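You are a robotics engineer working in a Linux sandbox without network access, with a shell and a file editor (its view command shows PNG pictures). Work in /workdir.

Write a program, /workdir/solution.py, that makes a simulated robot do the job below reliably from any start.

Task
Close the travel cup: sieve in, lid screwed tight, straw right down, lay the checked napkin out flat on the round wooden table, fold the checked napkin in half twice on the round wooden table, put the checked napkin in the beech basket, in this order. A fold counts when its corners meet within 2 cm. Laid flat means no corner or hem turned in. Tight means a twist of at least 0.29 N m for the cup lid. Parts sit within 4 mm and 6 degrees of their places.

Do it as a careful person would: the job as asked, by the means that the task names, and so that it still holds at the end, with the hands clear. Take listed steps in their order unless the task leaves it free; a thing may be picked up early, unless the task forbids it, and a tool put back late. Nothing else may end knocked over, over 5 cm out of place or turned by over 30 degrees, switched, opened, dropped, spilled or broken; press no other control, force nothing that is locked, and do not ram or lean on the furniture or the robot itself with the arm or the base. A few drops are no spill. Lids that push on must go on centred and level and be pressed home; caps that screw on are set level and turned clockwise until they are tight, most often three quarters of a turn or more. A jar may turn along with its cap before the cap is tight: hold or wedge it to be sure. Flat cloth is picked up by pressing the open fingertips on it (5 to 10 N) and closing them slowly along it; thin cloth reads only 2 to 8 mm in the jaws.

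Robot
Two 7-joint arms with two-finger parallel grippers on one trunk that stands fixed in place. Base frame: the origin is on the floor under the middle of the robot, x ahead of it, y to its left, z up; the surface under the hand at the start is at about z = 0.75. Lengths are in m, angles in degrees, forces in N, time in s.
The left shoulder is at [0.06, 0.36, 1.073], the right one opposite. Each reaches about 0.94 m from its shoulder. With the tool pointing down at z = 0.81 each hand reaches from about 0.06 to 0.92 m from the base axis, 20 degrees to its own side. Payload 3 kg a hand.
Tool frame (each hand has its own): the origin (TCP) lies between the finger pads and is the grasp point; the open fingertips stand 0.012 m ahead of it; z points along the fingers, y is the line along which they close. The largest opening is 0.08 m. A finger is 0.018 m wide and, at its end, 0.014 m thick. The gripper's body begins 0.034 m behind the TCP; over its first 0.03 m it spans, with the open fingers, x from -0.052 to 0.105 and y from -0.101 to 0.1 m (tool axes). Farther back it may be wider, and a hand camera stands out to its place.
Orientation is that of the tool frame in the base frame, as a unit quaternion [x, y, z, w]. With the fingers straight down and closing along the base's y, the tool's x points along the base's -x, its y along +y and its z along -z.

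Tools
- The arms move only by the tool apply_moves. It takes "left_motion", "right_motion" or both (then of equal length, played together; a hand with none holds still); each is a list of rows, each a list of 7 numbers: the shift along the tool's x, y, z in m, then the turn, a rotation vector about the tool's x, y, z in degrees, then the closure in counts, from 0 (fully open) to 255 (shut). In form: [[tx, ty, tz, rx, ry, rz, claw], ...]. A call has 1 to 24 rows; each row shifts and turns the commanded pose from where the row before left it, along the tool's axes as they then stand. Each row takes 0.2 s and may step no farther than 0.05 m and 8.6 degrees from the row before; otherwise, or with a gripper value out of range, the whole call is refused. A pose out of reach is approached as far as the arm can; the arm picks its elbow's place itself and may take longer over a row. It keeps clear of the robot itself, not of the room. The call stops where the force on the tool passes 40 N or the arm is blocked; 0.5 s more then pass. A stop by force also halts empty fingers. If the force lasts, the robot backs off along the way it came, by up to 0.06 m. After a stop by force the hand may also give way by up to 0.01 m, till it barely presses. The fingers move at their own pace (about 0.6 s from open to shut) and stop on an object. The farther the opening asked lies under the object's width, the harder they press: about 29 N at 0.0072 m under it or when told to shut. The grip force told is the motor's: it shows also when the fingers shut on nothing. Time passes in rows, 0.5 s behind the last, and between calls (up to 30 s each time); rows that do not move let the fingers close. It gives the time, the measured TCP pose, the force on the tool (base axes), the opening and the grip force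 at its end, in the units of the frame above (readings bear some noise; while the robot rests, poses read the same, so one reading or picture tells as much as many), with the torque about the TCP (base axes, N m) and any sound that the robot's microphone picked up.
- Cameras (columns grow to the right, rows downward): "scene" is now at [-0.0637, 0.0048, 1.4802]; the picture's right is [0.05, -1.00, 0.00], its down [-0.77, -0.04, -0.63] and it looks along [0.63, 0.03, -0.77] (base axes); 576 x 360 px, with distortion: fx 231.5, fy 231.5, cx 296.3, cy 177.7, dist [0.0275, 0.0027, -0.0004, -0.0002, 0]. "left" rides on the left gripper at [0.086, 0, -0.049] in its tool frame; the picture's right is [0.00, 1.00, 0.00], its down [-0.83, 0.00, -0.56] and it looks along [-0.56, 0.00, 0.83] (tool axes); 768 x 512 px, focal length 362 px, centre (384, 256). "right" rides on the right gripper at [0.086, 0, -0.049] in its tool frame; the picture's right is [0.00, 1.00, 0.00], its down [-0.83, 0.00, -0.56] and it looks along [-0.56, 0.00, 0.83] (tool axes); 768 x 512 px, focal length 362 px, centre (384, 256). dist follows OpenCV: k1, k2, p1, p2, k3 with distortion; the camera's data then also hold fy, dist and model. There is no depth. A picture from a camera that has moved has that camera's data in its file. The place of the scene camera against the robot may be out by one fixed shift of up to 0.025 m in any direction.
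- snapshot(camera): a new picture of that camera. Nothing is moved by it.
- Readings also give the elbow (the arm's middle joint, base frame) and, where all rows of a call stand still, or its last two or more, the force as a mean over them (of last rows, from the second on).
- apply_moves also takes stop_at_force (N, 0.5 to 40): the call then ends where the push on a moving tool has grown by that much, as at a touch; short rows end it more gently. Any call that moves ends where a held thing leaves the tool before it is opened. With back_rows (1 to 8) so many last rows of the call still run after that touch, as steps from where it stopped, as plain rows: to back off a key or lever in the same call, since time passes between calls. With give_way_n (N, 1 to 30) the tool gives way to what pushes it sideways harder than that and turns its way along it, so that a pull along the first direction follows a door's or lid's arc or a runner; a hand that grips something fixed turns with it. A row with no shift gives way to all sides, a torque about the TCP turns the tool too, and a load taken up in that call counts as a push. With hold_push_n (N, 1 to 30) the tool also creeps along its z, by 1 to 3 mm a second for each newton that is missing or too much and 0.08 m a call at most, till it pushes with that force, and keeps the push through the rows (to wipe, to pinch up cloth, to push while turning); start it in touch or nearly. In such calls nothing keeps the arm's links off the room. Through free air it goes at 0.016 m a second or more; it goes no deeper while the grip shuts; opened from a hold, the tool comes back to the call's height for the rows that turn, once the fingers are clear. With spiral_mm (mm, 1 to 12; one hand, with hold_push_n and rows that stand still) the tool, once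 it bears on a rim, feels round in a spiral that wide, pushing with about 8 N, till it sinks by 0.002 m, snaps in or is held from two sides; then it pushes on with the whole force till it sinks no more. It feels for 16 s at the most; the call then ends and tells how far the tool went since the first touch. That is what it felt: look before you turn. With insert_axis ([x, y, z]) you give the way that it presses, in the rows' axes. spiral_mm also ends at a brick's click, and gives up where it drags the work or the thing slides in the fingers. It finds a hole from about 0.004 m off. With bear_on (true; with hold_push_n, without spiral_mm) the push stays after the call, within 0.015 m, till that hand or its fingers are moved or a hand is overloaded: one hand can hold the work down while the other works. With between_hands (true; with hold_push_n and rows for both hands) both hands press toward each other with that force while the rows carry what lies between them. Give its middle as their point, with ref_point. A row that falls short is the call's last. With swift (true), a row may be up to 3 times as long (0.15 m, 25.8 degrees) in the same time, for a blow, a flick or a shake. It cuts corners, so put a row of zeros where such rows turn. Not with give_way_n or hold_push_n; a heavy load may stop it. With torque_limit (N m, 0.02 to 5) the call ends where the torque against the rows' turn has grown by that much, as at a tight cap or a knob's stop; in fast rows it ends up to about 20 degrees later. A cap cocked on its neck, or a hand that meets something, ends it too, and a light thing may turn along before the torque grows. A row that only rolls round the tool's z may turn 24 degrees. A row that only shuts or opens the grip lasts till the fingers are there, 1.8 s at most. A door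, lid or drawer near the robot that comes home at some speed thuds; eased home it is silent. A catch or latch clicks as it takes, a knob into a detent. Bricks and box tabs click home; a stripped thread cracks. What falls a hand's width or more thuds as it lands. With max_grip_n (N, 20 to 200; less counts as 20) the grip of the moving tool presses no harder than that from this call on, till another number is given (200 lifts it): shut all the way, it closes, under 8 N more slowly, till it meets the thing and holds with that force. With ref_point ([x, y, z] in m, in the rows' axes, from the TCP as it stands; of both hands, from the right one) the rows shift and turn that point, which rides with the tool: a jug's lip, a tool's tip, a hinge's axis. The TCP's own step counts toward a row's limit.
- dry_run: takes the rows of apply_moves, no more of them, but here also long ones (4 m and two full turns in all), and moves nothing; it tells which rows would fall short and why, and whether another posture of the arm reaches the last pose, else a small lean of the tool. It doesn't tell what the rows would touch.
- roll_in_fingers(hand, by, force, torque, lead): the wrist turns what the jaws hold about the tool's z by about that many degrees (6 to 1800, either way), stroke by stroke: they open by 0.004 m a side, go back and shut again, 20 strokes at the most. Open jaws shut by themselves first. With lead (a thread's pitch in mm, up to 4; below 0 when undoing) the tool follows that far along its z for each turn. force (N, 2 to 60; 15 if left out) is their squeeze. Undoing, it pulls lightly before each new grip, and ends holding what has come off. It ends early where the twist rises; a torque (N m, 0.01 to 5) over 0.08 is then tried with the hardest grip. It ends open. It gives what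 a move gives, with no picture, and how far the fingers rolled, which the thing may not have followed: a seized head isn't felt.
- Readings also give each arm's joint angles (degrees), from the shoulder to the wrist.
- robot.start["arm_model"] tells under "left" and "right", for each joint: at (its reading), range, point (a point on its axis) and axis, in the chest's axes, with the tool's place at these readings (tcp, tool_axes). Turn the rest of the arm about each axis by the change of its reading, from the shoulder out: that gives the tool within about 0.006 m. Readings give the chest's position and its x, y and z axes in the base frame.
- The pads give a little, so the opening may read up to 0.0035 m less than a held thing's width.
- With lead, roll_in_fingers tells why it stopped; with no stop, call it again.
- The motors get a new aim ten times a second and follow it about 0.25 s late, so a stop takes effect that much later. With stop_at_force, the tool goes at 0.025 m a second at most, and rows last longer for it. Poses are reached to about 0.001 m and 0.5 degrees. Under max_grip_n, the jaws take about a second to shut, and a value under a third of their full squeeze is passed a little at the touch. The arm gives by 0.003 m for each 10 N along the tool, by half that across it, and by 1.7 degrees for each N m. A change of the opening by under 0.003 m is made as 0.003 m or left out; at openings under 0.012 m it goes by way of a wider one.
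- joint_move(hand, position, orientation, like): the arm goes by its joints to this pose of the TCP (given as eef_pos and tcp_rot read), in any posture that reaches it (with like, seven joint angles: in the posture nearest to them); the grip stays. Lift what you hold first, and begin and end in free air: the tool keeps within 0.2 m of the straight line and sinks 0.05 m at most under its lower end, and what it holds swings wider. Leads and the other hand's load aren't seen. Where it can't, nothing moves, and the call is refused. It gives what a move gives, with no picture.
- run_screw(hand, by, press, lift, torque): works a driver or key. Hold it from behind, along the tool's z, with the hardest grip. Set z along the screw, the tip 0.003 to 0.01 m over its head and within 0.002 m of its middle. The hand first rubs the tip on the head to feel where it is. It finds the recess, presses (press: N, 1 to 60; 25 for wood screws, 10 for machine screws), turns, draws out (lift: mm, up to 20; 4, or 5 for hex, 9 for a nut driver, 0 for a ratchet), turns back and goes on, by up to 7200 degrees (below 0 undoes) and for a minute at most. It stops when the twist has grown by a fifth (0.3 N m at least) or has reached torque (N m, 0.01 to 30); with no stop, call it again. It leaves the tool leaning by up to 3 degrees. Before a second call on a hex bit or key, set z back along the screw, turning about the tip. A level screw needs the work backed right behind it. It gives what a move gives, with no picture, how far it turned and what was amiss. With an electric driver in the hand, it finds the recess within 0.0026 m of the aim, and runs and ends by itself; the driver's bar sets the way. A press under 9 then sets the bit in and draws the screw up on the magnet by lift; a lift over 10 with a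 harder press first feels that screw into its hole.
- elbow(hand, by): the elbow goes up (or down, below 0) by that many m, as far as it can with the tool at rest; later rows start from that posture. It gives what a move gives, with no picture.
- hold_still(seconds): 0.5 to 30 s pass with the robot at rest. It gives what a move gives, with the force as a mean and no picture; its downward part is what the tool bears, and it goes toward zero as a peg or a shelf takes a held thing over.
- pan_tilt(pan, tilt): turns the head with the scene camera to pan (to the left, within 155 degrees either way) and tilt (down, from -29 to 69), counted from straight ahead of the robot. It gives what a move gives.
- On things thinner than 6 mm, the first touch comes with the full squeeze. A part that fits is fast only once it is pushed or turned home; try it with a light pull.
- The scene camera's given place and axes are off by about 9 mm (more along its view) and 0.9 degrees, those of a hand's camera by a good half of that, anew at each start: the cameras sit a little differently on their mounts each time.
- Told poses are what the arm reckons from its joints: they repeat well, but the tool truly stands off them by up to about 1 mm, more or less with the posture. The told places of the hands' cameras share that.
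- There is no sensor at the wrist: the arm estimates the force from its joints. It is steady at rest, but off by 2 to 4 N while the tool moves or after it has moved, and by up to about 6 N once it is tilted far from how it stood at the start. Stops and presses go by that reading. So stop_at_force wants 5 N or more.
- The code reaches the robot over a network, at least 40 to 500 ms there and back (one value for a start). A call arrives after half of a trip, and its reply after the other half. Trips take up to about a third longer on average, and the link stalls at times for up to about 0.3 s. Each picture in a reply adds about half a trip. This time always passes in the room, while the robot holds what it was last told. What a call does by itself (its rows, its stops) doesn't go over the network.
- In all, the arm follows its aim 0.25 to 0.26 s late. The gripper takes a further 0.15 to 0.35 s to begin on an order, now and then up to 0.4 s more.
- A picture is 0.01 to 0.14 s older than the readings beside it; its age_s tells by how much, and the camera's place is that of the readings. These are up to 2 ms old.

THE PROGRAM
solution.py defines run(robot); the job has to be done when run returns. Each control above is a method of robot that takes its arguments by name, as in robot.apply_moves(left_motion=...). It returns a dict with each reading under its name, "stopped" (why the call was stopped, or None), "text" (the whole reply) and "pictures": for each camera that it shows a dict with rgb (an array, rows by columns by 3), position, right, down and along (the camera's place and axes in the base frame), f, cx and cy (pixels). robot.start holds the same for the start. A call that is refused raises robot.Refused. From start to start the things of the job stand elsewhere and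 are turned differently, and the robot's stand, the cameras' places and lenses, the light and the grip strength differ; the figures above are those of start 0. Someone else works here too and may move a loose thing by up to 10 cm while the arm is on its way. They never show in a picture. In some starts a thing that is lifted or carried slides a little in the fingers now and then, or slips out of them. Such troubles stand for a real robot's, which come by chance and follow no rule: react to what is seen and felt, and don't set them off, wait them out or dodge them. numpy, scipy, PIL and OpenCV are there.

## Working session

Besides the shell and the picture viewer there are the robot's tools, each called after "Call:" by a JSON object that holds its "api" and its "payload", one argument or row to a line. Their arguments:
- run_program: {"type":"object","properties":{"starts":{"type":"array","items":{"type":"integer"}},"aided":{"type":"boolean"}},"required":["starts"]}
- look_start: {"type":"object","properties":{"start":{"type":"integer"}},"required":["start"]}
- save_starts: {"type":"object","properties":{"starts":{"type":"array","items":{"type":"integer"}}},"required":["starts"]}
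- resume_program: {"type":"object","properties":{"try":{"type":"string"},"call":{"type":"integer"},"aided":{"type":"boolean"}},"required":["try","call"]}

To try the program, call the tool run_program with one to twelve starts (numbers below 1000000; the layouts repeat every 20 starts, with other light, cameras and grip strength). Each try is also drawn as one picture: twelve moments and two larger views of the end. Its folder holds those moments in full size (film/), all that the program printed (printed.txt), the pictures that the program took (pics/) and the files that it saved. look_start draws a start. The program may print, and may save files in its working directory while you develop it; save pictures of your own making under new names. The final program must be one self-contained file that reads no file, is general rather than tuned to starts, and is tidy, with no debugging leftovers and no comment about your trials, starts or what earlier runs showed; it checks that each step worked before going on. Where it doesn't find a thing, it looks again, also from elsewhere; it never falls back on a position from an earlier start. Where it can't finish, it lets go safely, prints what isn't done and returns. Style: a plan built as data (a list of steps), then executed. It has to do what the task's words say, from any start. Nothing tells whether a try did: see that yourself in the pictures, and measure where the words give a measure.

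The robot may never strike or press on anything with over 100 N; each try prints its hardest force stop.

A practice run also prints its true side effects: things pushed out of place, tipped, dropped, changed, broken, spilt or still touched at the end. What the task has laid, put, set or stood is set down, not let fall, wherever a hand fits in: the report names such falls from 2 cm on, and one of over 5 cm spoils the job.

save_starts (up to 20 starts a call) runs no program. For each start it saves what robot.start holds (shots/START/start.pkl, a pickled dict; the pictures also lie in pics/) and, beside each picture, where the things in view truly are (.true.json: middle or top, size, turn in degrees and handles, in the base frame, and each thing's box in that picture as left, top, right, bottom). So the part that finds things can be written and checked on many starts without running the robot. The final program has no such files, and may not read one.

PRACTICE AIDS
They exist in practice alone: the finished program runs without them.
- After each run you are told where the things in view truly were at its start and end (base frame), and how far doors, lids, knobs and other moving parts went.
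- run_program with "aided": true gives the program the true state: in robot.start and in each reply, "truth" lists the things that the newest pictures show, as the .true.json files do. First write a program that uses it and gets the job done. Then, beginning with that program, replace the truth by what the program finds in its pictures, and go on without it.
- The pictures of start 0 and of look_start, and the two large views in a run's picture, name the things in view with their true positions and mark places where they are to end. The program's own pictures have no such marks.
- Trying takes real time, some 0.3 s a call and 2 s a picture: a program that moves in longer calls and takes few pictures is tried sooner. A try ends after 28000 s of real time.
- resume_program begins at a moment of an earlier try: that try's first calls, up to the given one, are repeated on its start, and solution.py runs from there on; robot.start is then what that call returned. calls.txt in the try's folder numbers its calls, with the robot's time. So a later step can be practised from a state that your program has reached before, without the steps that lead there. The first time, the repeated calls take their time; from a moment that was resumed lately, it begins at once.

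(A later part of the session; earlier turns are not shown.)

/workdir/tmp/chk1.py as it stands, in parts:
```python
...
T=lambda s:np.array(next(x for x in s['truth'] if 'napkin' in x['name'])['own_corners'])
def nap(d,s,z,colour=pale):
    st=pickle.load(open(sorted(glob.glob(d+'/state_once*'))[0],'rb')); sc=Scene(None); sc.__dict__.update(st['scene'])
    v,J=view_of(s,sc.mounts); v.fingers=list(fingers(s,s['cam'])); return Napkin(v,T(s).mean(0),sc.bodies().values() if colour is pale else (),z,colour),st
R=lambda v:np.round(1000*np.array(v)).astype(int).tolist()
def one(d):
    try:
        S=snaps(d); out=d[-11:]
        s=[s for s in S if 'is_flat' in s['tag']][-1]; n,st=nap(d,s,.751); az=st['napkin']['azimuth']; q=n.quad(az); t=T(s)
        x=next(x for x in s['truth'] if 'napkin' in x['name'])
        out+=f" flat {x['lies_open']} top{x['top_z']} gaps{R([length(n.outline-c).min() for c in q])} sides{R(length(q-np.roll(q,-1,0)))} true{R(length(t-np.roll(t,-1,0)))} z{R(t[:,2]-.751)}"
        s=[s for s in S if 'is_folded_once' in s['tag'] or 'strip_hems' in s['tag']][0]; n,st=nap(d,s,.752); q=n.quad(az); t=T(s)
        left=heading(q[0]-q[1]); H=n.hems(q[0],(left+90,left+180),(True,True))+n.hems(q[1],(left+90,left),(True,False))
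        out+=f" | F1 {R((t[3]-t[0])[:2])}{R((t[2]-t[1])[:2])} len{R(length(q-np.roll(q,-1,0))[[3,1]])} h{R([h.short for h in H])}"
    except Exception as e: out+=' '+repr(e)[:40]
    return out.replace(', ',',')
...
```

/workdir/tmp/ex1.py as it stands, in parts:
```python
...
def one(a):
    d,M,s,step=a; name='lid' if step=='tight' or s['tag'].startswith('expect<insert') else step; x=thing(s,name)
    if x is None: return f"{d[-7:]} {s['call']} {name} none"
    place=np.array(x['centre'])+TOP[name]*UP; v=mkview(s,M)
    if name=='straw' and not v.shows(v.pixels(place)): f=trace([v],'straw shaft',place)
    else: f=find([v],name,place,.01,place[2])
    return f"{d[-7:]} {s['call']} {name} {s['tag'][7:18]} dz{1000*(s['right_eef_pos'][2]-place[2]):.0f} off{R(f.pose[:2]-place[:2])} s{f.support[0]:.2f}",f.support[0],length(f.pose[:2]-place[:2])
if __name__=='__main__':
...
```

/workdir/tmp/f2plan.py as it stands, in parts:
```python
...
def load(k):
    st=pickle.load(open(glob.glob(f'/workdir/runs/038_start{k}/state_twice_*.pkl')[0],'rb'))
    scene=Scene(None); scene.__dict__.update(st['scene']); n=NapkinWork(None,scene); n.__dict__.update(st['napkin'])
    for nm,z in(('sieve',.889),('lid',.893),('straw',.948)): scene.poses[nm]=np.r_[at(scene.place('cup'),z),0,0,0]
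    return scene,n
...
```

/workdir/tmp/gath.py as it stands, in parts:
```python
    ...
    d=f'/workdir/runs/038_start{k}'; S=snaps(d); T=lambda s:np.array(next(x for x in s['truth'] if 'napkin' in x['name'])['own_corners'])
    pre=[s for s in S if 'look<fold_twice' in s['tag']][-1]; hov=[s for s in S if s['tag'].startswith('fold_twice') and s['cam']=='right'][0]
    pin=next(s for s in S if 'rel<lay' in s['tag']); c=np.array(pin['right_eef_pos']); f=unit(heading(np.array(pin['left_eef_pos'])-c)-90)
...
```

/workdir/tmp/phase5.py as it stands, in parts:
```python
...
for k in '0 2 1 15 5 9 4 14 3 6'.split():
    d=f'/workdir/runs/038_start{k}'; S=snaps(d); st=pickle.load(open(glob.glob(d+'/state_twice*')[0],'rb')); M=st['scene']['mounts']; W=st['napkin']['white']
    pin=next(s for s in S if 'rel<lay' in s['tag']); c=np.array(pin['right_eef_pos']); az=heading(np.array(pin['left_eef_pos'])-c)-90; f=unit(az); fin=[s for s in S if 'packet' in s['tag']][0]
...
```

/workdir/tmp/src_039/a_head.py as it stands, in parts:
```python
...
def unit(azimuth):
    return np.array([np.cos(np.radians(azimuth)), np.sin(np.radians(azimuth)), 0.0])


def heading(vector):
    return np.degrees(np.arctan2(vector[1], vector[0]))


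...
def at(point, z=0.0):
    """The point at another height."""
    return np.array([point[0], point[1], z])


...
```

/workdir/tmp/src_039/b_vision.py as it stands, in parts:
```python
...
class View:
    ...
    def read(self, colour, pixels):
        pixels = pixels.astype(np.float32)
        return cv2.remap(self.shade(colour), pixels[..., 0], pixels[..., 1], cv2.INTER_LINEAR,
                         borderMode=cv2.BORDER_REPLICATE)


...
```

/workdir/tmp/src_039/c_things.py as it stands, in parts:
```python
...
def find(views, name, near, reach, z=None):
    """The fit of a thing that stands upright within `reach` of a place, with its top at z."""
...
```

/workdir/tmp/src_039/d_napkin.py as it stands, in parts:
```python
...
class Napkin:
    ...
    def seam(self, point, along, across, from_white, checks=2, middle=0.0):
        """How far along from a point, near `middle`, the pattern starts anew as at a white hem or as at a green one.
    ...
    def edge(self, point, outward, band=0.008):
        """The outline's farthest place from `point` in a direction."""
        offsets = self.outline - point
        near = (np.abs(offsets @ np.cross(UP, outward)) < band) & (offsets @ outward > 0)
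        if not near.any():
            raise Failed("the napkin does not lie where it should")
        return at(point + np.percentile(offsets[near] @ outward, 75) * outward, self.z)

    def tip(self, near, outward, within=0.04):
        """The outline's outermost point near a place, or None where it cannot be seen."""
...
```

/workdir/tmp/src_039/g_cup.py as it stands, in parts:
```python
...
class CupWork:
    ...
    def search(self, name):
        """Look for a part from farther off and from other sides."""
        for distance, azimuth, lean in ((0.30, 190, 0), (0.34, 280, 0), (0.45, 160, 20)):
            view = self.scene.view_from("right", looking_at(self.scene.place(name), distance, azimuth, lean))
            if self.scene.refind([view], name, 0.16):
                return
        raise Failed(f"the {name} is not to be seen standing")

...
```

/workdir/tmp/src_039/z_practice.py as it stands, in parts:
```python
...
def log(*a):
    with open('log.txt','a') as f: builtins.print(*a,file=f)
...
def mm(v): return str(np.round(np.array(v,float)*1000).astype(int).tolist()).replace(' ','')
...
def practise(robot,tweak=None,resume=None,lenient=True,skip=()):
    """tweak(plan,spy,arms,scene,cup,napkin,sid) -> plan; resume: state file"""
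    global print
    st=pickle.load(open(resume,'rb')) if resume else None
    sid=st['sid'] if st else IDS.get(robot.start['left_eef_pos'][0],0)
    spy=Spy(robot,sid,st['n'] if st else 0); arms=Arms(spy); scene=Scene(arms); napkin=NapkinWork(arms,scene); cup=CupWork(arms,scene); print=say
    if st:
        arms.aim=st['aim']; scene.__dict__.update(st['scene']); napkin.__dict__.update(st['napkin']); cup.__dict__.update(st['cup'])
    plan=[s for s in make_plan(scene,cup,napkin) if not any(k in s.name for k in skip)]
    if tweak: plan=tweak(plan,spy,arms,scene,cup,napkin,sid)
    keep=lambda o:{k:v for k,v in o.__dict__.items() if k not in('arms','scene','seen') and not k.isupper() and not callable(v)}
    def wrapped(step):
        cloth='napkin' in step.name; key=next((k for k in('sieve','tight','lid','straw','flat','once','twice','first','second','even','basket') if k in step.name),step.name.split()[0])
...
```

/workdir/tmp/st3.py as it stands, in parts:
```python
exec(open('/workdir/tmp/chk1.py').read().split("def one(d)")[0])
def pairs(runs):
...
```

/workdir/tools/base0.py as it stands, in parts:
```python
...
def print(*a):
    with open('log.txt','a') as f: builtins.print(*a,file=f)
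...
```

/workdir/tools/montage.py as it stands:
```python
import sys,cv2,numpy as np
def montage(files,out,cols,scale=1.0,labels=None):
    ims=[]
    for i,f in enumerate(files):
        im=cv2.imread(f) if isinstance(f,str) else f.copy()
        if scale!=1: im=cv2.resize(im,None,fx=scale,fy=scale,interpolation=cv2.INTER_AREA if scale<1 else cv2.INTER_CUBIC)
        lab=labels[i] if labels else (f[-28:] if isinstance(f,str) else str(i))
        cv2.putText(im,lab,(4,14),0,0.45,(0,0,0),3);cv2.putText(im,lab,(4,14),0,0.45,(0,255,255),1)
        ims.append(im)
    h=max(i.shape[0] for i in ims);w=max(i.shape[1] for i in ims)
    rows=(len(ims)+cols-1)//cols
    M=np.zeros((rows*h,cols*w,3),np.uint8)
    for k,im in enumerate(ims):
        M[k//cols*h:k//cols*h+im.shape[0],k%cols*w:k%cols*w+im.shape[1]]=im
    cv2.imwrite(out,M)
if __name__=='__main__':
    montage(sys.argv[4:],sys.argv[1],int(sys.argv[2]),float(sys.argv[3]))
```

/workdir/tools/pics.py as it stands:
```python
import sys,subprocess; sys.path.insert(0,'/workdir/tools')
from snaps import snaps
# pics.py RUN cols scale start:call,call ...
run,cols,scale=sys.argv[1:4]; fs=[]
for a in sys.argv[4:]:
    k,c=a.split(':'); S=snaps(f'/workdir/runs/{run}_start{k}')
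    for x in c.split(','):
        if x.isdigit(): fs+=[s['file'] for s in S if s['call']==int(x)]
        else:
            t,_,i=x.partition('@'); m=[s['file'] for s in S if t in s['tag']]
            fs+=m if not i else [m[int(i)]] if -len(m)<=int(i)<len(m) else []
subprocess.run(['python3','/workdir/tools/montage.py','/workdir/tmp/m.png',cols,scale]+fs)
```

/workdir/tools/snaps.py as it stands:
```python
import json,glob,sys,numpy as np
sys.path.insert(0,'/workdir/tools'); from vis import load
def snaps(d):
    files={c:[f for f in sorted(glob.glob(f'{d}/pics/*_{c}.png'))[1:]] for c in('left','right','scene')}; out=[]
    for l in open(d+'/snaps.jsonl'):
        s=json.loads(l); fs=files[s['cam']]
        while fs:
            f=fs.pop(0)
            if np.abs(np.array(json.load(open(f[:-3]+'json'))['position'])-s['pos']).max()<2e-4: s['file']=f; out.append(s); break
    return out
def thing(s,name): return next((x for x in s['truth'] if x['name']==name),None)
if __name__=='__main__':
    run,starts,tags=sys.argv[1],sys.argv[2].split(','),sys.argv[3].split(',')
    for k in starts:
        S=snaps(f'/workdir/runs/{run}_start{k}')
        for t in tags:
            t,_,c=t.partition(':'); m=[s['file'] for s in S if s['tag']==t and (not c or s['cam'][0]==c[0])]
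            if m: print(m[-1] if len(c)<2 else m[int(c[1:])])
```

```bash
cd /workdir; for k in 0 10; do sed -n '/STEP fold the napkin twice/,$p' runs/039_start$k/log.txt | grep -v '^ \|Traceb\|^$\|run_path' | sed 's/<_run_code.*_main//; s/<_run_code//; s/ T-\?[0-9.]*//g' | cut -c1-300 | grep -A12 "take_up" | head -13; done; grep -h -A0 "take_up<tk<scoop" runs/039_start{2,3,4,6,9}/log.txt | tail -30 | grep " l\[.* r\[" | sed 's/ q\[[^]]*\]//g; s/ T-\?[0-9.]*//g' | cut -c1-200
```

```text
#241 t440 travel<land<take_up r[389,-431,835] F[-1,0,0] w0.08 g0 q[-118,77,84,160,-91,76,-52] 
#242 t444 travel<land<take_up l[394,-285,836] F[1,1,1] w0.08 g0 q[45,50,23,82,-23,52,-12] 
#243 t445 land<take_up<tk l[394,-285,767] F[0,1,0] w0.08 g0 q[47,58,20,79,-25,47,-12] r[389,-431,767] F[-2,0,2] w0.08 g0 q[-113,78,71,157,-103,71,-49] 
#244 t446 land<take_up<tk l[394,-285,763] F[-1,2,8] w0.08 g0 q[47,58,20,79,-25,47,-12] r[389,-431,763] F[-1,-1,7] w0.0798 g0 q[-113,78,70,156,-104,70,-49] 
#245 t451 take_up<tk<scoop l[430,-288,764] F[-5,0,21] w0.0039 g18 q[46,62,20,72,-24,49,-16] r[425,-428,764] F[-5,-1,21] w0.0129 g19 q[-107,80,71,151,-102,71,-48] 
#246 t452 take_up<tk<scoop l[431,-283,770] F[2,1,0] w0.0035 g29 q[46,61,21,72,-24,51,-16] r[426,-430,776] F[0,0,0] w0.0131 g19 q[-106,78,74,151,-99,72,-48] 
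#247 t453 spread<take_up<tk l[431,-283,770] F[0,1,-1] w0.0035 g29 q[46,60,20,73,-24,50,-16] r[426,-429,770] F[0,0,1] w0.0131 g19 q[-106,78,72,151,-100,71,-48] 
#248 t457 spread<take_up<tk l[401,-285,763] F[7,0,9] w0.077 g0 q[47,59,20,78,-25,47,-13] r[390,-432,764] F[2,0,8] w0.0775 g0 q[-112,76,70,156,-102,68,-49] 
#249 t458 spread<take_up<tk l[396,-285,817] F[1,1,0] w0.078 g0 q[46,52,22,81,-23,51,-13] r[389,-433,819] F[-1,-2,-1] w0.0782 g0 q[-117,74,81,159,-93,71,-51] 
SAY Could not fold the napkin twice: the fingers get no hold on the cloth
#250 t460 let_go l[396,-284,881] F[1,1,0] w0.0499 g0 q[45,46,24,82,-21,56,-14] r[389,-433,880] F[0,0,0] w0.0501 g0 q[-121,74,94,161,-82,76,-54] 
SAY undone 2 t 460
#233 t439 travel<land<take_up r[486,-482,835] F[0,0,1] w0.0798 g0 q[-109,17,91,166,-51,22,-60] 
#234 t442 travel<land<take_up l[474,-348,835] F[0,-2,0] w0.0801 g0 q[52,41,13,95,-12,44,-18] 
#235 t444 land<take_up<tk l[474,-348,767] F[0,-1,0] w0.0801 g0 q[53,49,11,93,-14,39,-17] r[487,-482,767] F[-1,-1,2] w0.0798 g0 q[-58,22,37,158,-76,13,-39] 
#236 t445 land<take_up<tk l[474,-349,763] F[-1,2,8] w0.0798 g0 q[53,50,11,93,-14,38,-17] r[488,-482,764] F[-2,-1,5] w0.0798 g0 q[-58,23,36,157,-78,13,-38] 
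#237 t446 take_up<tk<scoop l[477,-349,763] F[-1,1,1] w0.0651 g0 q[53,50,11,92,-14,39,-17] r[491,-481,764] F[-2,1,2] w0.0645 g0 q[-58,23,36,157,-77,13,-39] stopped in row 3 (right hand): the force on the tool passed its limit at 40 N (the readings are from after the stop)
#238 t448 take_up<tk<scoop l[480,-351,763] F[-2,1,3] w0.0456 g0 q[53,50,11,91,-14,39,-17] r[494,-482,764] F[-1,-1,3] w0.0471 g1 q[-57,24,36,157,-78,13,-37] stopped in row 4 (right hand): the force on the tool passed its limit at 40 N (the readings are from after the stop)
#239 t449 take_up<tk<scoop l[481,-352,763] F[-4,0,2] w0.0378 g0 q[53,50,11,91,-15,39,-17] r[495,-482,764] F[-1,0,2] w0.0378 g0 q[-57,24,36,156,-79,13,-37] stopped in row 2 (right hand): the force on the tool passed its limit at 40 N (the readings are from after the stop)
#240 t450 take_up<tk<scoop l[484,-353,763] F[-3,1,2] w0.0258 g0 q[53,51,10,90,-15,39,-17] r[497,-482,764] F[-3,-1,5] w0.0252 g0 q[-56,24,35,156,-79,13,-36] stopped in row 3 (right hand): the force on the tool passed its limit at 40 N (the readings are from after the stop)
#241 t451 take_up<tk<scoop l[484,-353,777] F[-2,1,0] w0.0258 g0 q[52,49,12,90,-14,41,-19] r[497,-481,777] F[0,1,0] w0.0252 g0 q[-60,20,41,158,-66,14,-47] 
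#242 t452 spread<take_up<tk l[484,-353,769] F[-1,0,0] w0.0258 g0 q[52,50,11,90,-14,40,-18] r[497,-481,769] F[0,0,2] w0.0252 g1 q[-58,22,38,157,-71,14,-43] 
#243 t456 spread<take_up<tk l[475,-350,762] F[1,-1,9] w0.0774 g0 q[53,50,11,92,-15,39,-17] r[486,-483,763] F[3,0,5] w0.078 g0 q[-56,23,34,158,-78,12,-38] 
#244 t457 spread<take_up<tk l[473,-348,816] F[-1,0,1] w0.0777 g0 q[52,43,13,95,-13,43,-18] r[486,-484,820] F[-1,0,1] w0.078 g0 q[-92,8,78,167,-34,13,-72] 
SAY Could not fold the napkin twice: the fingers get no hold on the cloth
#254 t551 take_up<tk<scoop l[430,-286,764] F[-5,-2,21] w0.004 g22 r[423,-420,764] F[-6,-1,23] w0.0049 g18 
#255 t552 take_up<tk<scoop l[431,-282,771] F[-1,-3,-1] w0.0032 g35 r[424,-421,776] F[0,2,0] w0.0029 g34 
#301 t645 take_up<tk<scoop l[423,-282,763] F[-5,3,23] w0.0073 g19 r[442,-416,764] F[-4,-2,20] w0.0056 g21 
#302 t647 take_up<tk<scoop l[425,-279,772] F[1,-2,1] w0.0035 g10 r[442,-417,776] F[0,1,-2] w0.0046 g18 
#207 t424 take_up<tk<scoop l[433,-285,764] F[-3,-1,21] w0.0066 g14 r[435,-418,764] F[-5,-2,21] w0.0063 g12 
#208 t426 take_up<tk<scoop l[434,-281,771] F[0,1,-1] w0.0035 g22 r[435,-419,776] F[0,-2,-2] w0.0047 g22 
#203 t445 take_up<tk<scoop l[418,-287,763] F[-6,0,23] w0.0115 g19 r[437,-423,763] F[-4,-1,20] w0.0129 g18 
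#204 t447 take_up<tk<scoop l[418,-282,771] F[-1,-1,1] w0.003 g35 r[437,-424,775] F[0,0,0] w0.0026 g24 
```

```bash
cd /workdir; for k in 0 10 5 9; do echo == $k; sed -n '/STEP fold the napkin twice/,$p' runs/039_start$k/log.txt | grep -v '^ \|Traceb\|^$\|run_path' | sed 's/<_run_code.*_main//; s/<_run_code//; s/ T-\?[0-9.]*//g; s/ w0[.0-9]* g[0-9]*//g' | cut -c1-200 | grep -B1 -A4 -m1 "swing"; done; cat tools/kin.py | head -60
```

```text
== 0
#239 t433 travel<set_elbow<take_end r[469,-461,1000] F[0,-1,0] q[-5,-16,-9,148,-3,48,-102] 
#240 t438 swing<set_elbow<take_end r[470,-460,1000] F[-2,0,0] q[-109,75,108,141,-66,89,-55] 
#241 t440 travel<land<take_up r[389,-431,835] F[-1,0,0] q[-118,77,84,160,-91,76,-52] 
#242 t444 travel<land<take_up l[394,-285,836] F[1,1,1] q[45,50,23,82,-23,52,-12] 
#243 t445 land<take_up<tk l[394,-285,767] F[0,1,0] q[47,58,20,79,-25,47,-12] r[389,-431,767] F[-2,0,2] q[-113,78,71,157,-103,71,-49] 
#244 t446 land<take_up<tk l[394,-285,763] F[-1,2,8] q[47,58,20,79,-25,47,-12] r[389,-431,763] F[-1,-1,7] q[-113,78,70,156,-104,70,-49] 
== 10
#231 t429 travel<set_elbow<take_end r[570,-559,1000] F[-1,1,2] q[61,-49,-70,144,-50,68,-66] 
#232 t435 swing<set_elbow<take_end r[570,-560,1001] F[-1,1,1] q[-109,74,108,141,-66,89,-56] 
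#233 t439 travel<land<take_up r[486,-482,835] F[0,0,1] q[-109,17,91,166,-51,22,-60] 
#234 t442 travel<land<take_up l[474,-348,835] F[0,-2,0] q[52,41,13,95,-12,44,-18] 
#235 t444 land<take_up<tk l[474,-348,767] F[0,-1,0] q[53,49,11,93,-14,39,-17] r[487,-482,767] F[-1,-1,2] q[-58,22,37,158,-76,13,-39] 
#236 t445 land<take_up<tk l[474,-349,763] F[-1,2,8] q[53,50,11,93,-14,38,-17] r[488,-482,764] F[-2,-1,5] q[-58,23,36,157,-78,13,-38] 
== 5
#155 t304 travel<set_elbow<take_end r[421,-409,1000] F[1,-1,0] q[-12,-16,-2,148,-1,48,-103] 
#156 t309 swing<set_elbow<take_end r[421,-410,1000] F[1,0,-1] q[-109,75,108,141,-66,89,-56] 
#157 t311 travel<land<take_up r[404,-373,834] F[-1,0,0] q[-104,76,83,149,-90,75,-48] 
#158 t314 travel<land<take_up l[411,-228,835] F[1,0,0] q[37,59,31,70,-32,59,-16] 
#159 t315 land<take_up<tk l[411,-228,767] F[-1,0,0] q[39,66,29,67,-33,55,-15] r[404,-374,766] F[-1,0,0] q[-101,78,72,146,-99,70,-46] 
#160 t316 land<take_up<tk l[412,-228,763] F[-1,1,9] q[39,66,29,67,-34,54,-15] r[404,-374,763] F[-2,-2,7] q[-100,78,72,146,-100,70,-46] 
== 9
#197 t428 travel<set_elbow<take_end r[421,-510,1001] F[-1,1,0] q[-14,-16,1,147,0,49,-104] 
#198 t432 swing<set_elbow<take_end r[420,-510,1000] F[0,1,0] q[-110,70,108,142,-64,85,-57] 
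#199 t435 travel<land<take_up r[400,-425,836] F[0,0,0] q[-98,70,83,151,-86,68,-42] 
#200 t438 travel<land<take_up l[381,-284,835] F[-1,-1,1] q[38,46,24,90,-24,49,-17] 
#201 t439 land<take_up<tk l[381,-284,767] F[-2,1,0] q[40,53,21,88,-26,44,-16] r[400,-425,767] F[1,0,0] q[-93,72,71,148,-97,64,-39] 
#202 t441 land<take_up<tk l[382,-284,763] F[-3,2,9] q[41,54,21,87,-26,43,-16] r[400,-425,762] F[-2,-1,10] q[-92,72,70,147,-98,64,-38] 
import pickle,numpy as np,sys
from scipy.spatial.transform import Rotation as Rot
from scipy.optimize import least_squares
sys.path.insert(0,'/workdir/tools')
from base1 import frame,u
M=pickle.load(open('/workdir/shots/0/start.pkl','rb'))['arm_model']
def fk(h,q):
    m=M[h]; R=np.eye(3); t=np.zeros(3); pts=[]
    for a,p,ax,x in zip(m['at'],m['point'],m['axis'],q):
        pts.append(R@p+t)
        Q=Rot.from_rotvec(np.array(ax)*(x-a),degrees=True).as_matrix(); t=t+R@(p-Q@p); R=R@Q
    return R@m['tcp']+t+[0,0,1.073],R@np.array(m['tool_axes']).T,np.array(pts)+[0,0,1.073]
def ik(h,p,R,q0,wt=0.0002):
    lo,hi=np.array(M[h]['range']).T
    def f(q):
        a,A,_=fk(h,q); return np.r_[a-p,0.2*Rot.from_matrix(A@R.T).as_rotvec(),wt*np.radians(q-q0)]
    r=least_squares(f,np.clip(q0,lo+3,hi-3),bounds=(lo+2,hi-2)); return r.x,np.linalg.norm(r.fun[:6])
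```

```bash
cd /workdir; for d in runs/03[6789]_start*; do python3 - $d <<'E'
import sys,re
L=open(sys.argv[1]+'/log.txt').read(); i=L.find('STEP fold the napkin twice')
if i>0:
    L=L[i:]; m=[l for l in L.split('\n') if 'take_up' in l and 'land' not in l and 'spread' not in l and l.startswith('#') and ' l[' in l]
    j=next((j for j,l in enumerate(m) if re.search(r'r\[[-\d]+,[-\d]+,77\d\]',l)),None)
    if j is not None:
        f=re.search(r'SAY F2 (.*)',L); print(sys.argv[1][5:],'stops',j-1,'w',re.findall(r'w0\.0(\d+) g(\d+)',m[j-1]),'->',re.findall(r'w0\.0(\d+) g(\d+)',m[j]),'q6',re.findall(r'q\[(?:-?\d+,){5}(-?\d+)',m[j-1])[1],f.group(1)[:42] if f else None)
E
done | tr -d "'()" 
```

```text
037_start0 stops 0 w [126, 17, 062, 17] -> [117, 29, 028, 30] q6 70 45 [-6,-8,0],[6,19,7],[-36,3,2] 0.77 [625,
037_start1 stops 0 w [061, 21, 09, 18] -> [036, 30, 029, 30] q6 68 30 [6,-2,0],[-9,-1,11],[-18,1,17] 0.772 [6
037_start10 stops 3 w [162, 0, 165, 1] -> [162, 0, 165, 0] q6 3 None
037_start14 stops 0 w [042, 19, 035, 28] -> [037, 18, 033, 27] q6 69 17 [6,-5,1],[12,-7,6],[4,0,17] 0.768 [594,
037_start15 stops 0 w [101, 15, 032, 28] -> [022, 15, 029, 36] q6 68 26 [4,-1,1],[-17,-6,3],[-21,5,3] 0.773 [54
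037_start2 stops 1 w [05, 21, 127, 18] -> [022, 36, 028, 27] q6 69 40 [6,-5,0],[-6,-6,12],[-31,-3,15] 0.774 [
037_start3 stops 0 w [067, 19, 034, 35] -> [036, 9, 032, 35] q6 70 7 [4,-5,0],[2,-6,1],[-2,-3,2] 0.763 [606,-
037_start4 stops 1 w [14, 17, 063, 20] -> [136, 16, 046, 16] q6 68 None
037_start5 stops 0 w [095, 0, 061, 14] -> [034, 17, 027, 30] q6 68 64 [7,-4,0],[-21,17,19],[-50,15,21] 0.781 
037_start6 stops 0 w [135, 23, 062, 18] -> [124, 20, 049, 14] q6 69 75 [4,-8,0],[1,-6,8],[-69,5,12] 0.769 [614
037_start8 stops 1 w [044, 22, 074, 12] -> [035, 22, 041, 22] q6 69 15 [5,-6,0],[6,-7,1],[0,3,10] 0.765 [597,-
037_start9 stops 0 w [048, 7, 148, 18] -> [03, 36, 126, 36] q6 68 68 [5,-5,0],[-50,-7,8],[-59,-2,24] 0.775 [
038_start0 stops 0 w [191, 15, 131, 18] -> [03, 29, 035, 7] q6 70 21 [3,-6,0],[-10,3,10],[-8,8,11] 0.767 [63
038_start1 stops 0 w [061, 18, 032, 18] -> [029, 30, 029, 30] q6 68 18 [9,-5,0],[-3,-5,8],[-7,-6,8] 0.766 [608
038_start14 stops 0 w [055, 17, 055, 17] -> [033, 28, 04, 28] q6 70 11 [7,-6,0],[7,-9,1],[4,-6,3] 0.765 [606,-
038_start15 stops 0 w [047, 21, 122, 21] -> [029, 36, 029, 28] q6 69 16 [7,-1,0],[-3,1,10],[-5,0,10] 0.761 [589
038_start2 stops 0 w [071, 18, 133, 20] -> [037, 5, 031, 5] q6 71 20 [6,-4,0],[-12,0,7],[-11,1,7] 0.767 [637
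038_start3 stops 0 w [139, 18, 032, 22] -> [03, 35, 03, 35] q6 70 15 [4,-5,1],[7,-7,6],[11,-7,7] 0.767 [613,
038_start4 stops 0 w [112, 18, 049, 19] -> [091, 22, 042, 17] q6 69 11 [3,-5,0],[1,-2,3],[-1,5,4] 0.763 [634,-
038_start5 stops 0 w [051, 18, 048, 17] -> [031, 43, 027, 38] q6 69 16 [6,-4,1],[-1,5,5],[-8,4,4] 0.763 [547,-
038_start6 stops 0 w [045, 22, 064, 12] -> [035, 22, 042, 22] q6 70 15 [6,-7,0],[10,-11,1],[14,-3,2] 0.767 [60
038_start9 stops 0 w [041, 21, 037, 19] -> [03, 38, 026, 37] q6 63 9 [4,-7,0],[2,-2,5],[-4,-5,4] 0.762 [609,-
039_start0 stops 0 w [039, 18, 129, 19] -> [035, 29, 131, 19] q6 71 None
039_start1 stops 0 w [061, 21, 065, 18] -> [032, 30, 029, 30] q6 68 14 [7,-4,0],[-1,-6,4],[-6,-4,5] 0.763 [623
039_start10 stops 3 w [258, 0, 252, 0] -> [258, 0, 252, 0] q6 13 None
039_start14 stops 0 w [033, 28, 035, 21] -> [029, 28, 026, 27] q6 70 26 [-2,-7,0],[15,13,2],[5,3,2] 0.769 [609,
039_start15 stops 0 w [115, 20, 061, 23] -> [029, 36, 043, 36] q6 68 19 [9,-4,0],[6,-18,1],[6,-14,3] 0.767 [538
039_start2 stops 1 w [04, 23, 04, 21] -> [034, 36, 028, 36] q6 70 9 [5,-6,0],[0,-8,3],[-2,-7,4] 0.763 [610,-
039_start3 stops 0 w [04, 22, 049, 18] -> [032, 35, 029, 34] q6 70 10 [5,-4,1],[1,-3,8],[-3,-5,7] 0.762 [600,
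039_start4 stops 0 w [073, 19, 056, 21] -> [035, 10, 046, 18] q6 69 21 [6,-8,0],[6,-20,1],[3,-15,2] 0.767 [612
039_start5 stops 0 w [034, 37, 071, 15] -> [031, 36, 031, 20] q6 69 11 [2,-3,1],[-6,-5,3],[-9,-2,4] 0.763 [572
039_start6 stops 0 w [066, 14, 063, 12] -> [035, 22, 047, 22] q6 70 15 [5,-6,0],[4,-14,1],[4,-8,2] 0.767 [592,
039_start8 stops 0 w [064, 13, 071, 18] -> [039, 7, 032, 9] q6 70 22 [2,-4,0],[-4,-14,7],[-14,-17,4] 0.766 [
039_start9 stops 0 w [115, 19, 129, 18] -> [03, 35, 026, 24] q6 64 9 [3,-7,1],[1,-4,6],[-3,-2,6] 0.762 [600,-
```

```bash
cd /workdir
cat > tmp/lat1.py <<'E'
exec(open('/workdir/tmp/chk1.py').read().split("def one(d)")[0])
for k in '1 2 3 4 5 6 8 9 14 15'.split():
    d=f'/workdir/runs/039_start{k}'; S=snaps(d); st=pickle.load(open(glob.glob(d+'/state_twice*')[0],'rb')); W=st['napkin']['white']
    P=[s for s in S if s['tag'].startswith('see_far_corners<lay')]; fin=[s for s in S if 'packet' in s['tag']][0]; pre=[s for s in S if s['tag'].startswith('look<fold_twice')][-1]
    c=np.array(P[-1]['right_eef_pos']); az=heading(np.array(P[-1]['left_eef_pos'])-c)-90; f=unit(az); l=unit(az+90); F=lambda v:R([v@f,v@l])
    t0=T(pre); out=f'{k:>2} n{len(P)//2} pre C-B{F(t0[2]-t0[1])} A-D{F(t0[0]-t0[3])}'
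    s=P[-1]; n,_=nap(d,s,.753); t=T(s); behind=at(c,.754)-.04*f-.011*l
    hem=-n.seam(behind,-f,l,not W['left'],1,-.101)
    p=behind-.016*f+.022*l; side=n.seam(p,l,-f,W['far'],1,-.026); 
    try: e=n.edge(p,-l); e=R((e-t[0])@l)
    except Failed: e=None
    out+=f" flap{1000*(hem-.04):.0f} pred{R(hem-(t[0]-behind)@f)} side{R((p-t[0])@l+side)} edge{e} hand{R((c-t[0])@l)} pin B{F(t[1]-t[0])}C{F(t[2]-t[0])}"
    t=T(fin); print((out+f" fin B{F(t[1]-t[0])}C{F(t[2]-t[0])}D{F(t[3]-t[0])} z{R(t[1:3,2]-.751)}").replace(', ',','))
E
python3 tmp/lat1.py; python3 tmp/crop1.py 039 4 4:packet@0 15:packet@0 6:packet@0 14:packet@0 1:packet@0 2:packet@0 5:packet@0 9:packet@0; python3 -c "
import cv2; im=cv2.imread('/workdir/tmp/m.png'); cv2.imwrite('/workdir/tmp/m.png',cv2.resize(im,None,fx=.75,fy=.75,interpolation=cv2.INTER_AREA))"
```

```text
 1 n2 pre C-B[-8,7] A-D[8,-7] flap54 pred-11 side-5 edge-3 hand15 pin B[-65,3]C[-66,8] fin B[-8,-1]C[-13,1]D[-7,5] z[4,5]
 2 n2 pre C-B[-6,4] A-D[5,-8] flap52 pred-1 side5 edge7 hand17 pin B[-55,8]C[-55,11] fin B[-5,-1]C[-7,0]D[-4,7] z[3,4]
 3 n2 pre C-B[-8,3] A-D[4,-7] flap51 pred-3 side2 edge7 hand18 pin B[-55,8]C[-55,10] fin B[-4,1]C[-8,0]D[-5,5] z[8,7]
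 4 n2 pre C-B[-5,2] A-D[10,-8] flap66 pred-2 side-24 edge-24 hand-1 pin B[-67,-13]C[-67,-9] fin B[1,-12]C[-2,-7]D[-7,7] z[1,2]
 5 n2 pre C-B[-3,6] A-D[2,-5] flap53 pred-9 side2 edge1 hand15 pin B[-62,12]C[-61,14] fin B[-8,-1]C[-11,3]D[-1,3] z[3,4]
 6 n1 pre C-B[-8,1] A-D[8,-4] flap66 pred-2 side-10 edge-10 hand8 pin B[-68,-6]C[-68,-3] fin B[0,-8]C[-1,-2]D[-5,6] z[1,2]
 8 n2 pre C-B[-17,3] A-D[12,9] flap57 pred-16 side-15 edge-11 hand2 pin B[-75,-8]C[-75,3] fin B[-6,-5]C[-20,-10]D[-2,4] z[8,1]
 9 n2 pre C-B[-10,3] A-D[8,-5] flap65 pred-9 side-11 edge-16 hand10 pin B[-73,1]C[-74,15] fin B[-6,4]C[-9,12]D[-5,8] z[8,7]
14 n2 pre C-B[1,-20] A-D[-1,-8] flap54 pred-2 side4 edge6 hand16 pin B[-74,28]C[-56,11] fin B[17,20]C[7,10]D[2,7] z[2,2]
15 n1 pre C-B[-10,3] A-D[10,-2] flap69 pred0 side-1 edge-3 hand5 pin B[-70,-9]C[-68,-4] fin B[-2,-14]C[-2,-10]D[-9,3] z[1,3]
```

View /workdir/tmp/m.png

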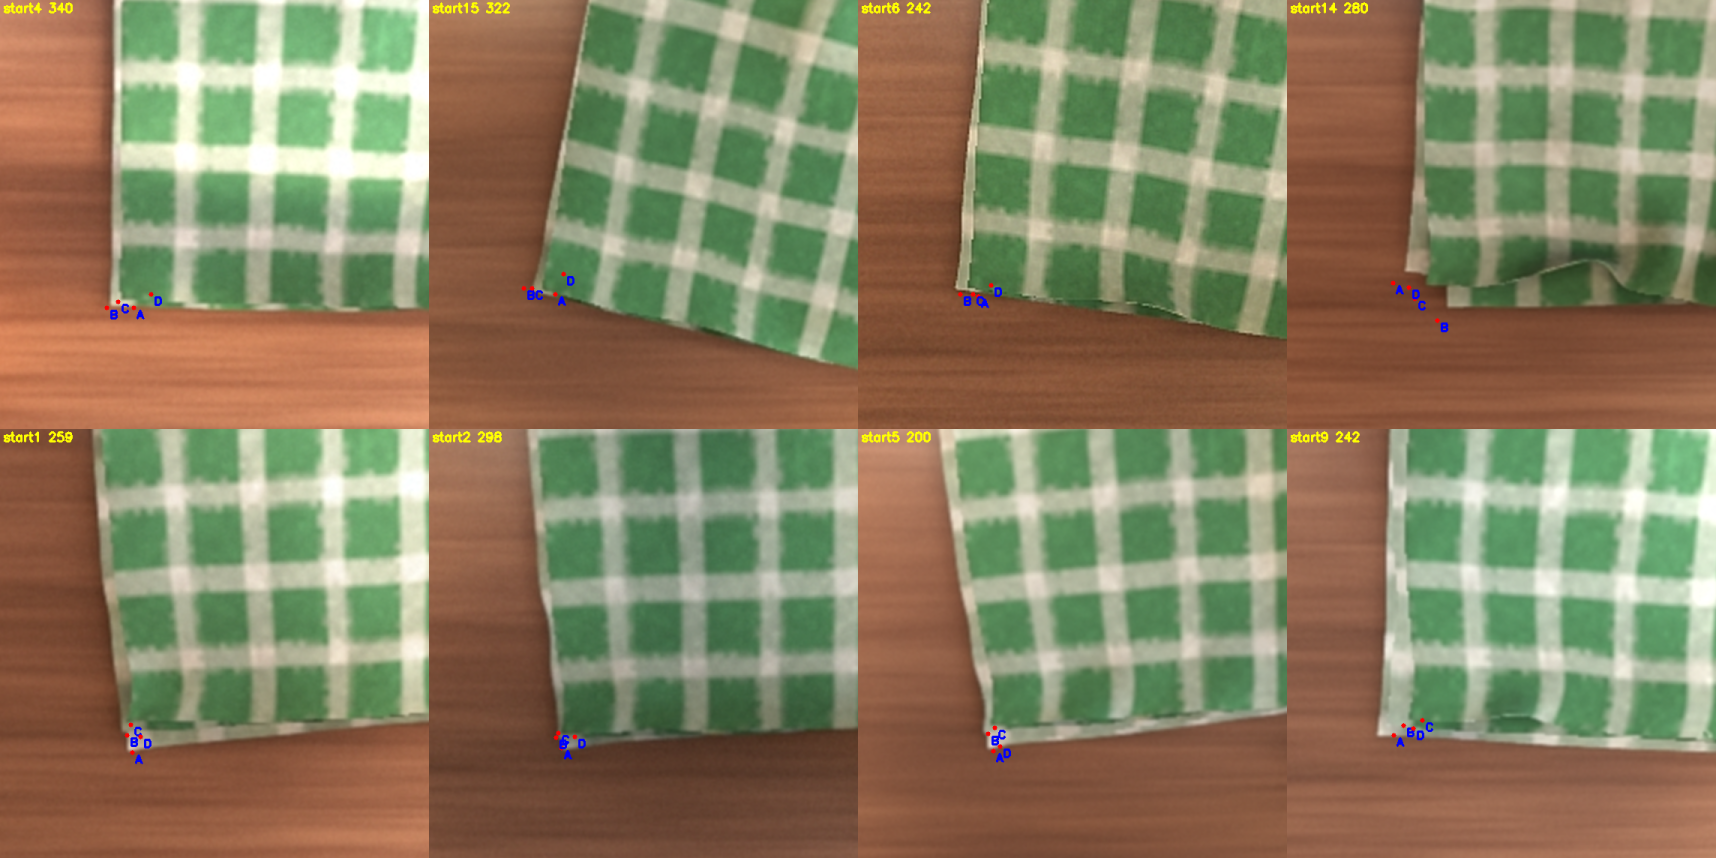

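```bash
cd /workdir; cat > tmp/lat2.py <<'E'
exec(open('/workdir/tmp/chk1.py').read().split("def one(d)")[0])
for k in '1 2 3 4 5 6 8 9 14 15'.split():
    d=f'/workdir/runs/039_start{k}'; S=snaps(d); st=pickle.load(open(glob.glob(d+'/state_twice*')[0],'rb')); W=st['napkin']['white']
    P=[s for s in S if s['tag'].startswith('see_far_corners') and s['cam']=='right']; PL=[s for s in S if s['tag'].startswith('see_far_corners') and s['cam']=='left']; fin=[s for s in S if 'packet' in s['tag']][0]; pre=[s for s in S if s['tag'].startswith('look<fold_twice')][-1]
    t0=T(pre); az0=heading(t0[0]+t0[3]-t0[1]-t0[2]); f=unit(az0); l=unit(az0+90); F=lambda v:R([v@f,v@l]); out=f'{k:>2} az{az0:.0f}'
    for s,sl in zip(P,PL):
        c=np.array(s['right_eef_pos']); az=heading(np.array(s['left_eef_pos'])-c)-90; t=T(s); n,_=nap(d,s,.753); tip=n.tip(t[0],unit(az0-45))
        out+=f" | skew{az-az0:.0f} A{F(t[0]-t0[0])} hand{F(c-t[0])} tip{None if tip is None else F(tip-t[0])}"
    t=T(fin); print((out+f" fin B{F(t[1]-t[0])}C{F(t[2]-t[0])}").replace(', ',','))
E
python3 tmp/lat2.py;  python3 tools/pics.py 039 4 0.6 4:see_far_corners@0,see_far_corners@1,see_far_corners@2,see_far_corners@3 15:see_far_corners@0,see_far_corners@1,see_far_corners@2,see_far_corners@3 2:see_far_corners@0,see_far_corners@1,see_far_corners@2,see_far_corners@3
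```

```text
 1 az2 | skew1 A[-88,2] hand[-100,9] tip[-1,2] | skew3 A[-89,0] hand[-67,18] tipNone | skew3 A[-73,6] hand[-66,11] tipNone fin B[-8,-2]C[-13,1]
 2 az2 | skew0 A[-94,25] hand[-95,-12] tip[-1,0] | skew1 A[-101,22] hand[-60,16] tipNone | skew8 A[-89,29] hand[-56,9] tipNone fin B[-5,-2]C[-7,-1]
 3 az2 | skew0 A[-103,9] hand[-96,3] tip[0,1] | skew-1 A[-110,5] hand[-60,18] tipNone | skew4 A[-98,10] hand[-55,14] tipNone fin B[-4,1]C[-8,-1]
 4 az2 | skew0 A[-101,-13] hand[-92,24] tip[0,1] | skew-1 A[-95,-9] hand[-72,10] tipNone | skew-9 A[-95,-9] hand[-68,10] tipNone fin B[0,-12]C[-3,-7]
 5 az1 | skew-0 A[-160,19] hand[-101,-11] tip[-1,0] | skew3 A[-163,17] hand[-65,15] tipNone | skew8 A[-150,25] hand[-63,7] tipNone fin B[-8,-2]C[-11,1]
 6 az3 | skew0 A[-101,-8] hand[-94,18] tip[0,1] | skew-6 A[-101,-9] hand[-67,15] tipNone fin B[-1,-8]C[-1,-2]
 8 az3 | skew5 A[-112,-18] hand[-83,23] tip[1,2] | skew-6 A[-109,-14] hand[-69,11] tipNone | skew-3 A[-89,-8] hand[-74,6] tipNone fin B[-6,-5]C[-20,-9]
 9 az2 | skew1 A[-112,-10] hand[-93,20] tip[1,2] | skew-6 A[-107,-14] hand[-71,20] tip[-4,-1] | skew-13 A[-103,-20] hand[-70,26] tip[-4,0] fin B[-5,5]C[-6,13]
14 az1 | skew-0 A[-98,4] hand[-98,6] tip[-1,1] | skew-4 A[-103,-3] hand[-63,18] tipNone | skew-1 A[-95,-1] hand[-55,16] tipNone fin B[17,20]C[7,10]
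15 az1 | skew1 A[-173,-24] hand[-82,34] tip[-1,0] | skew-6 A[-172,-24] hand[-68,12] tipNone fin B[-3,-14]C[-3,-10]
```

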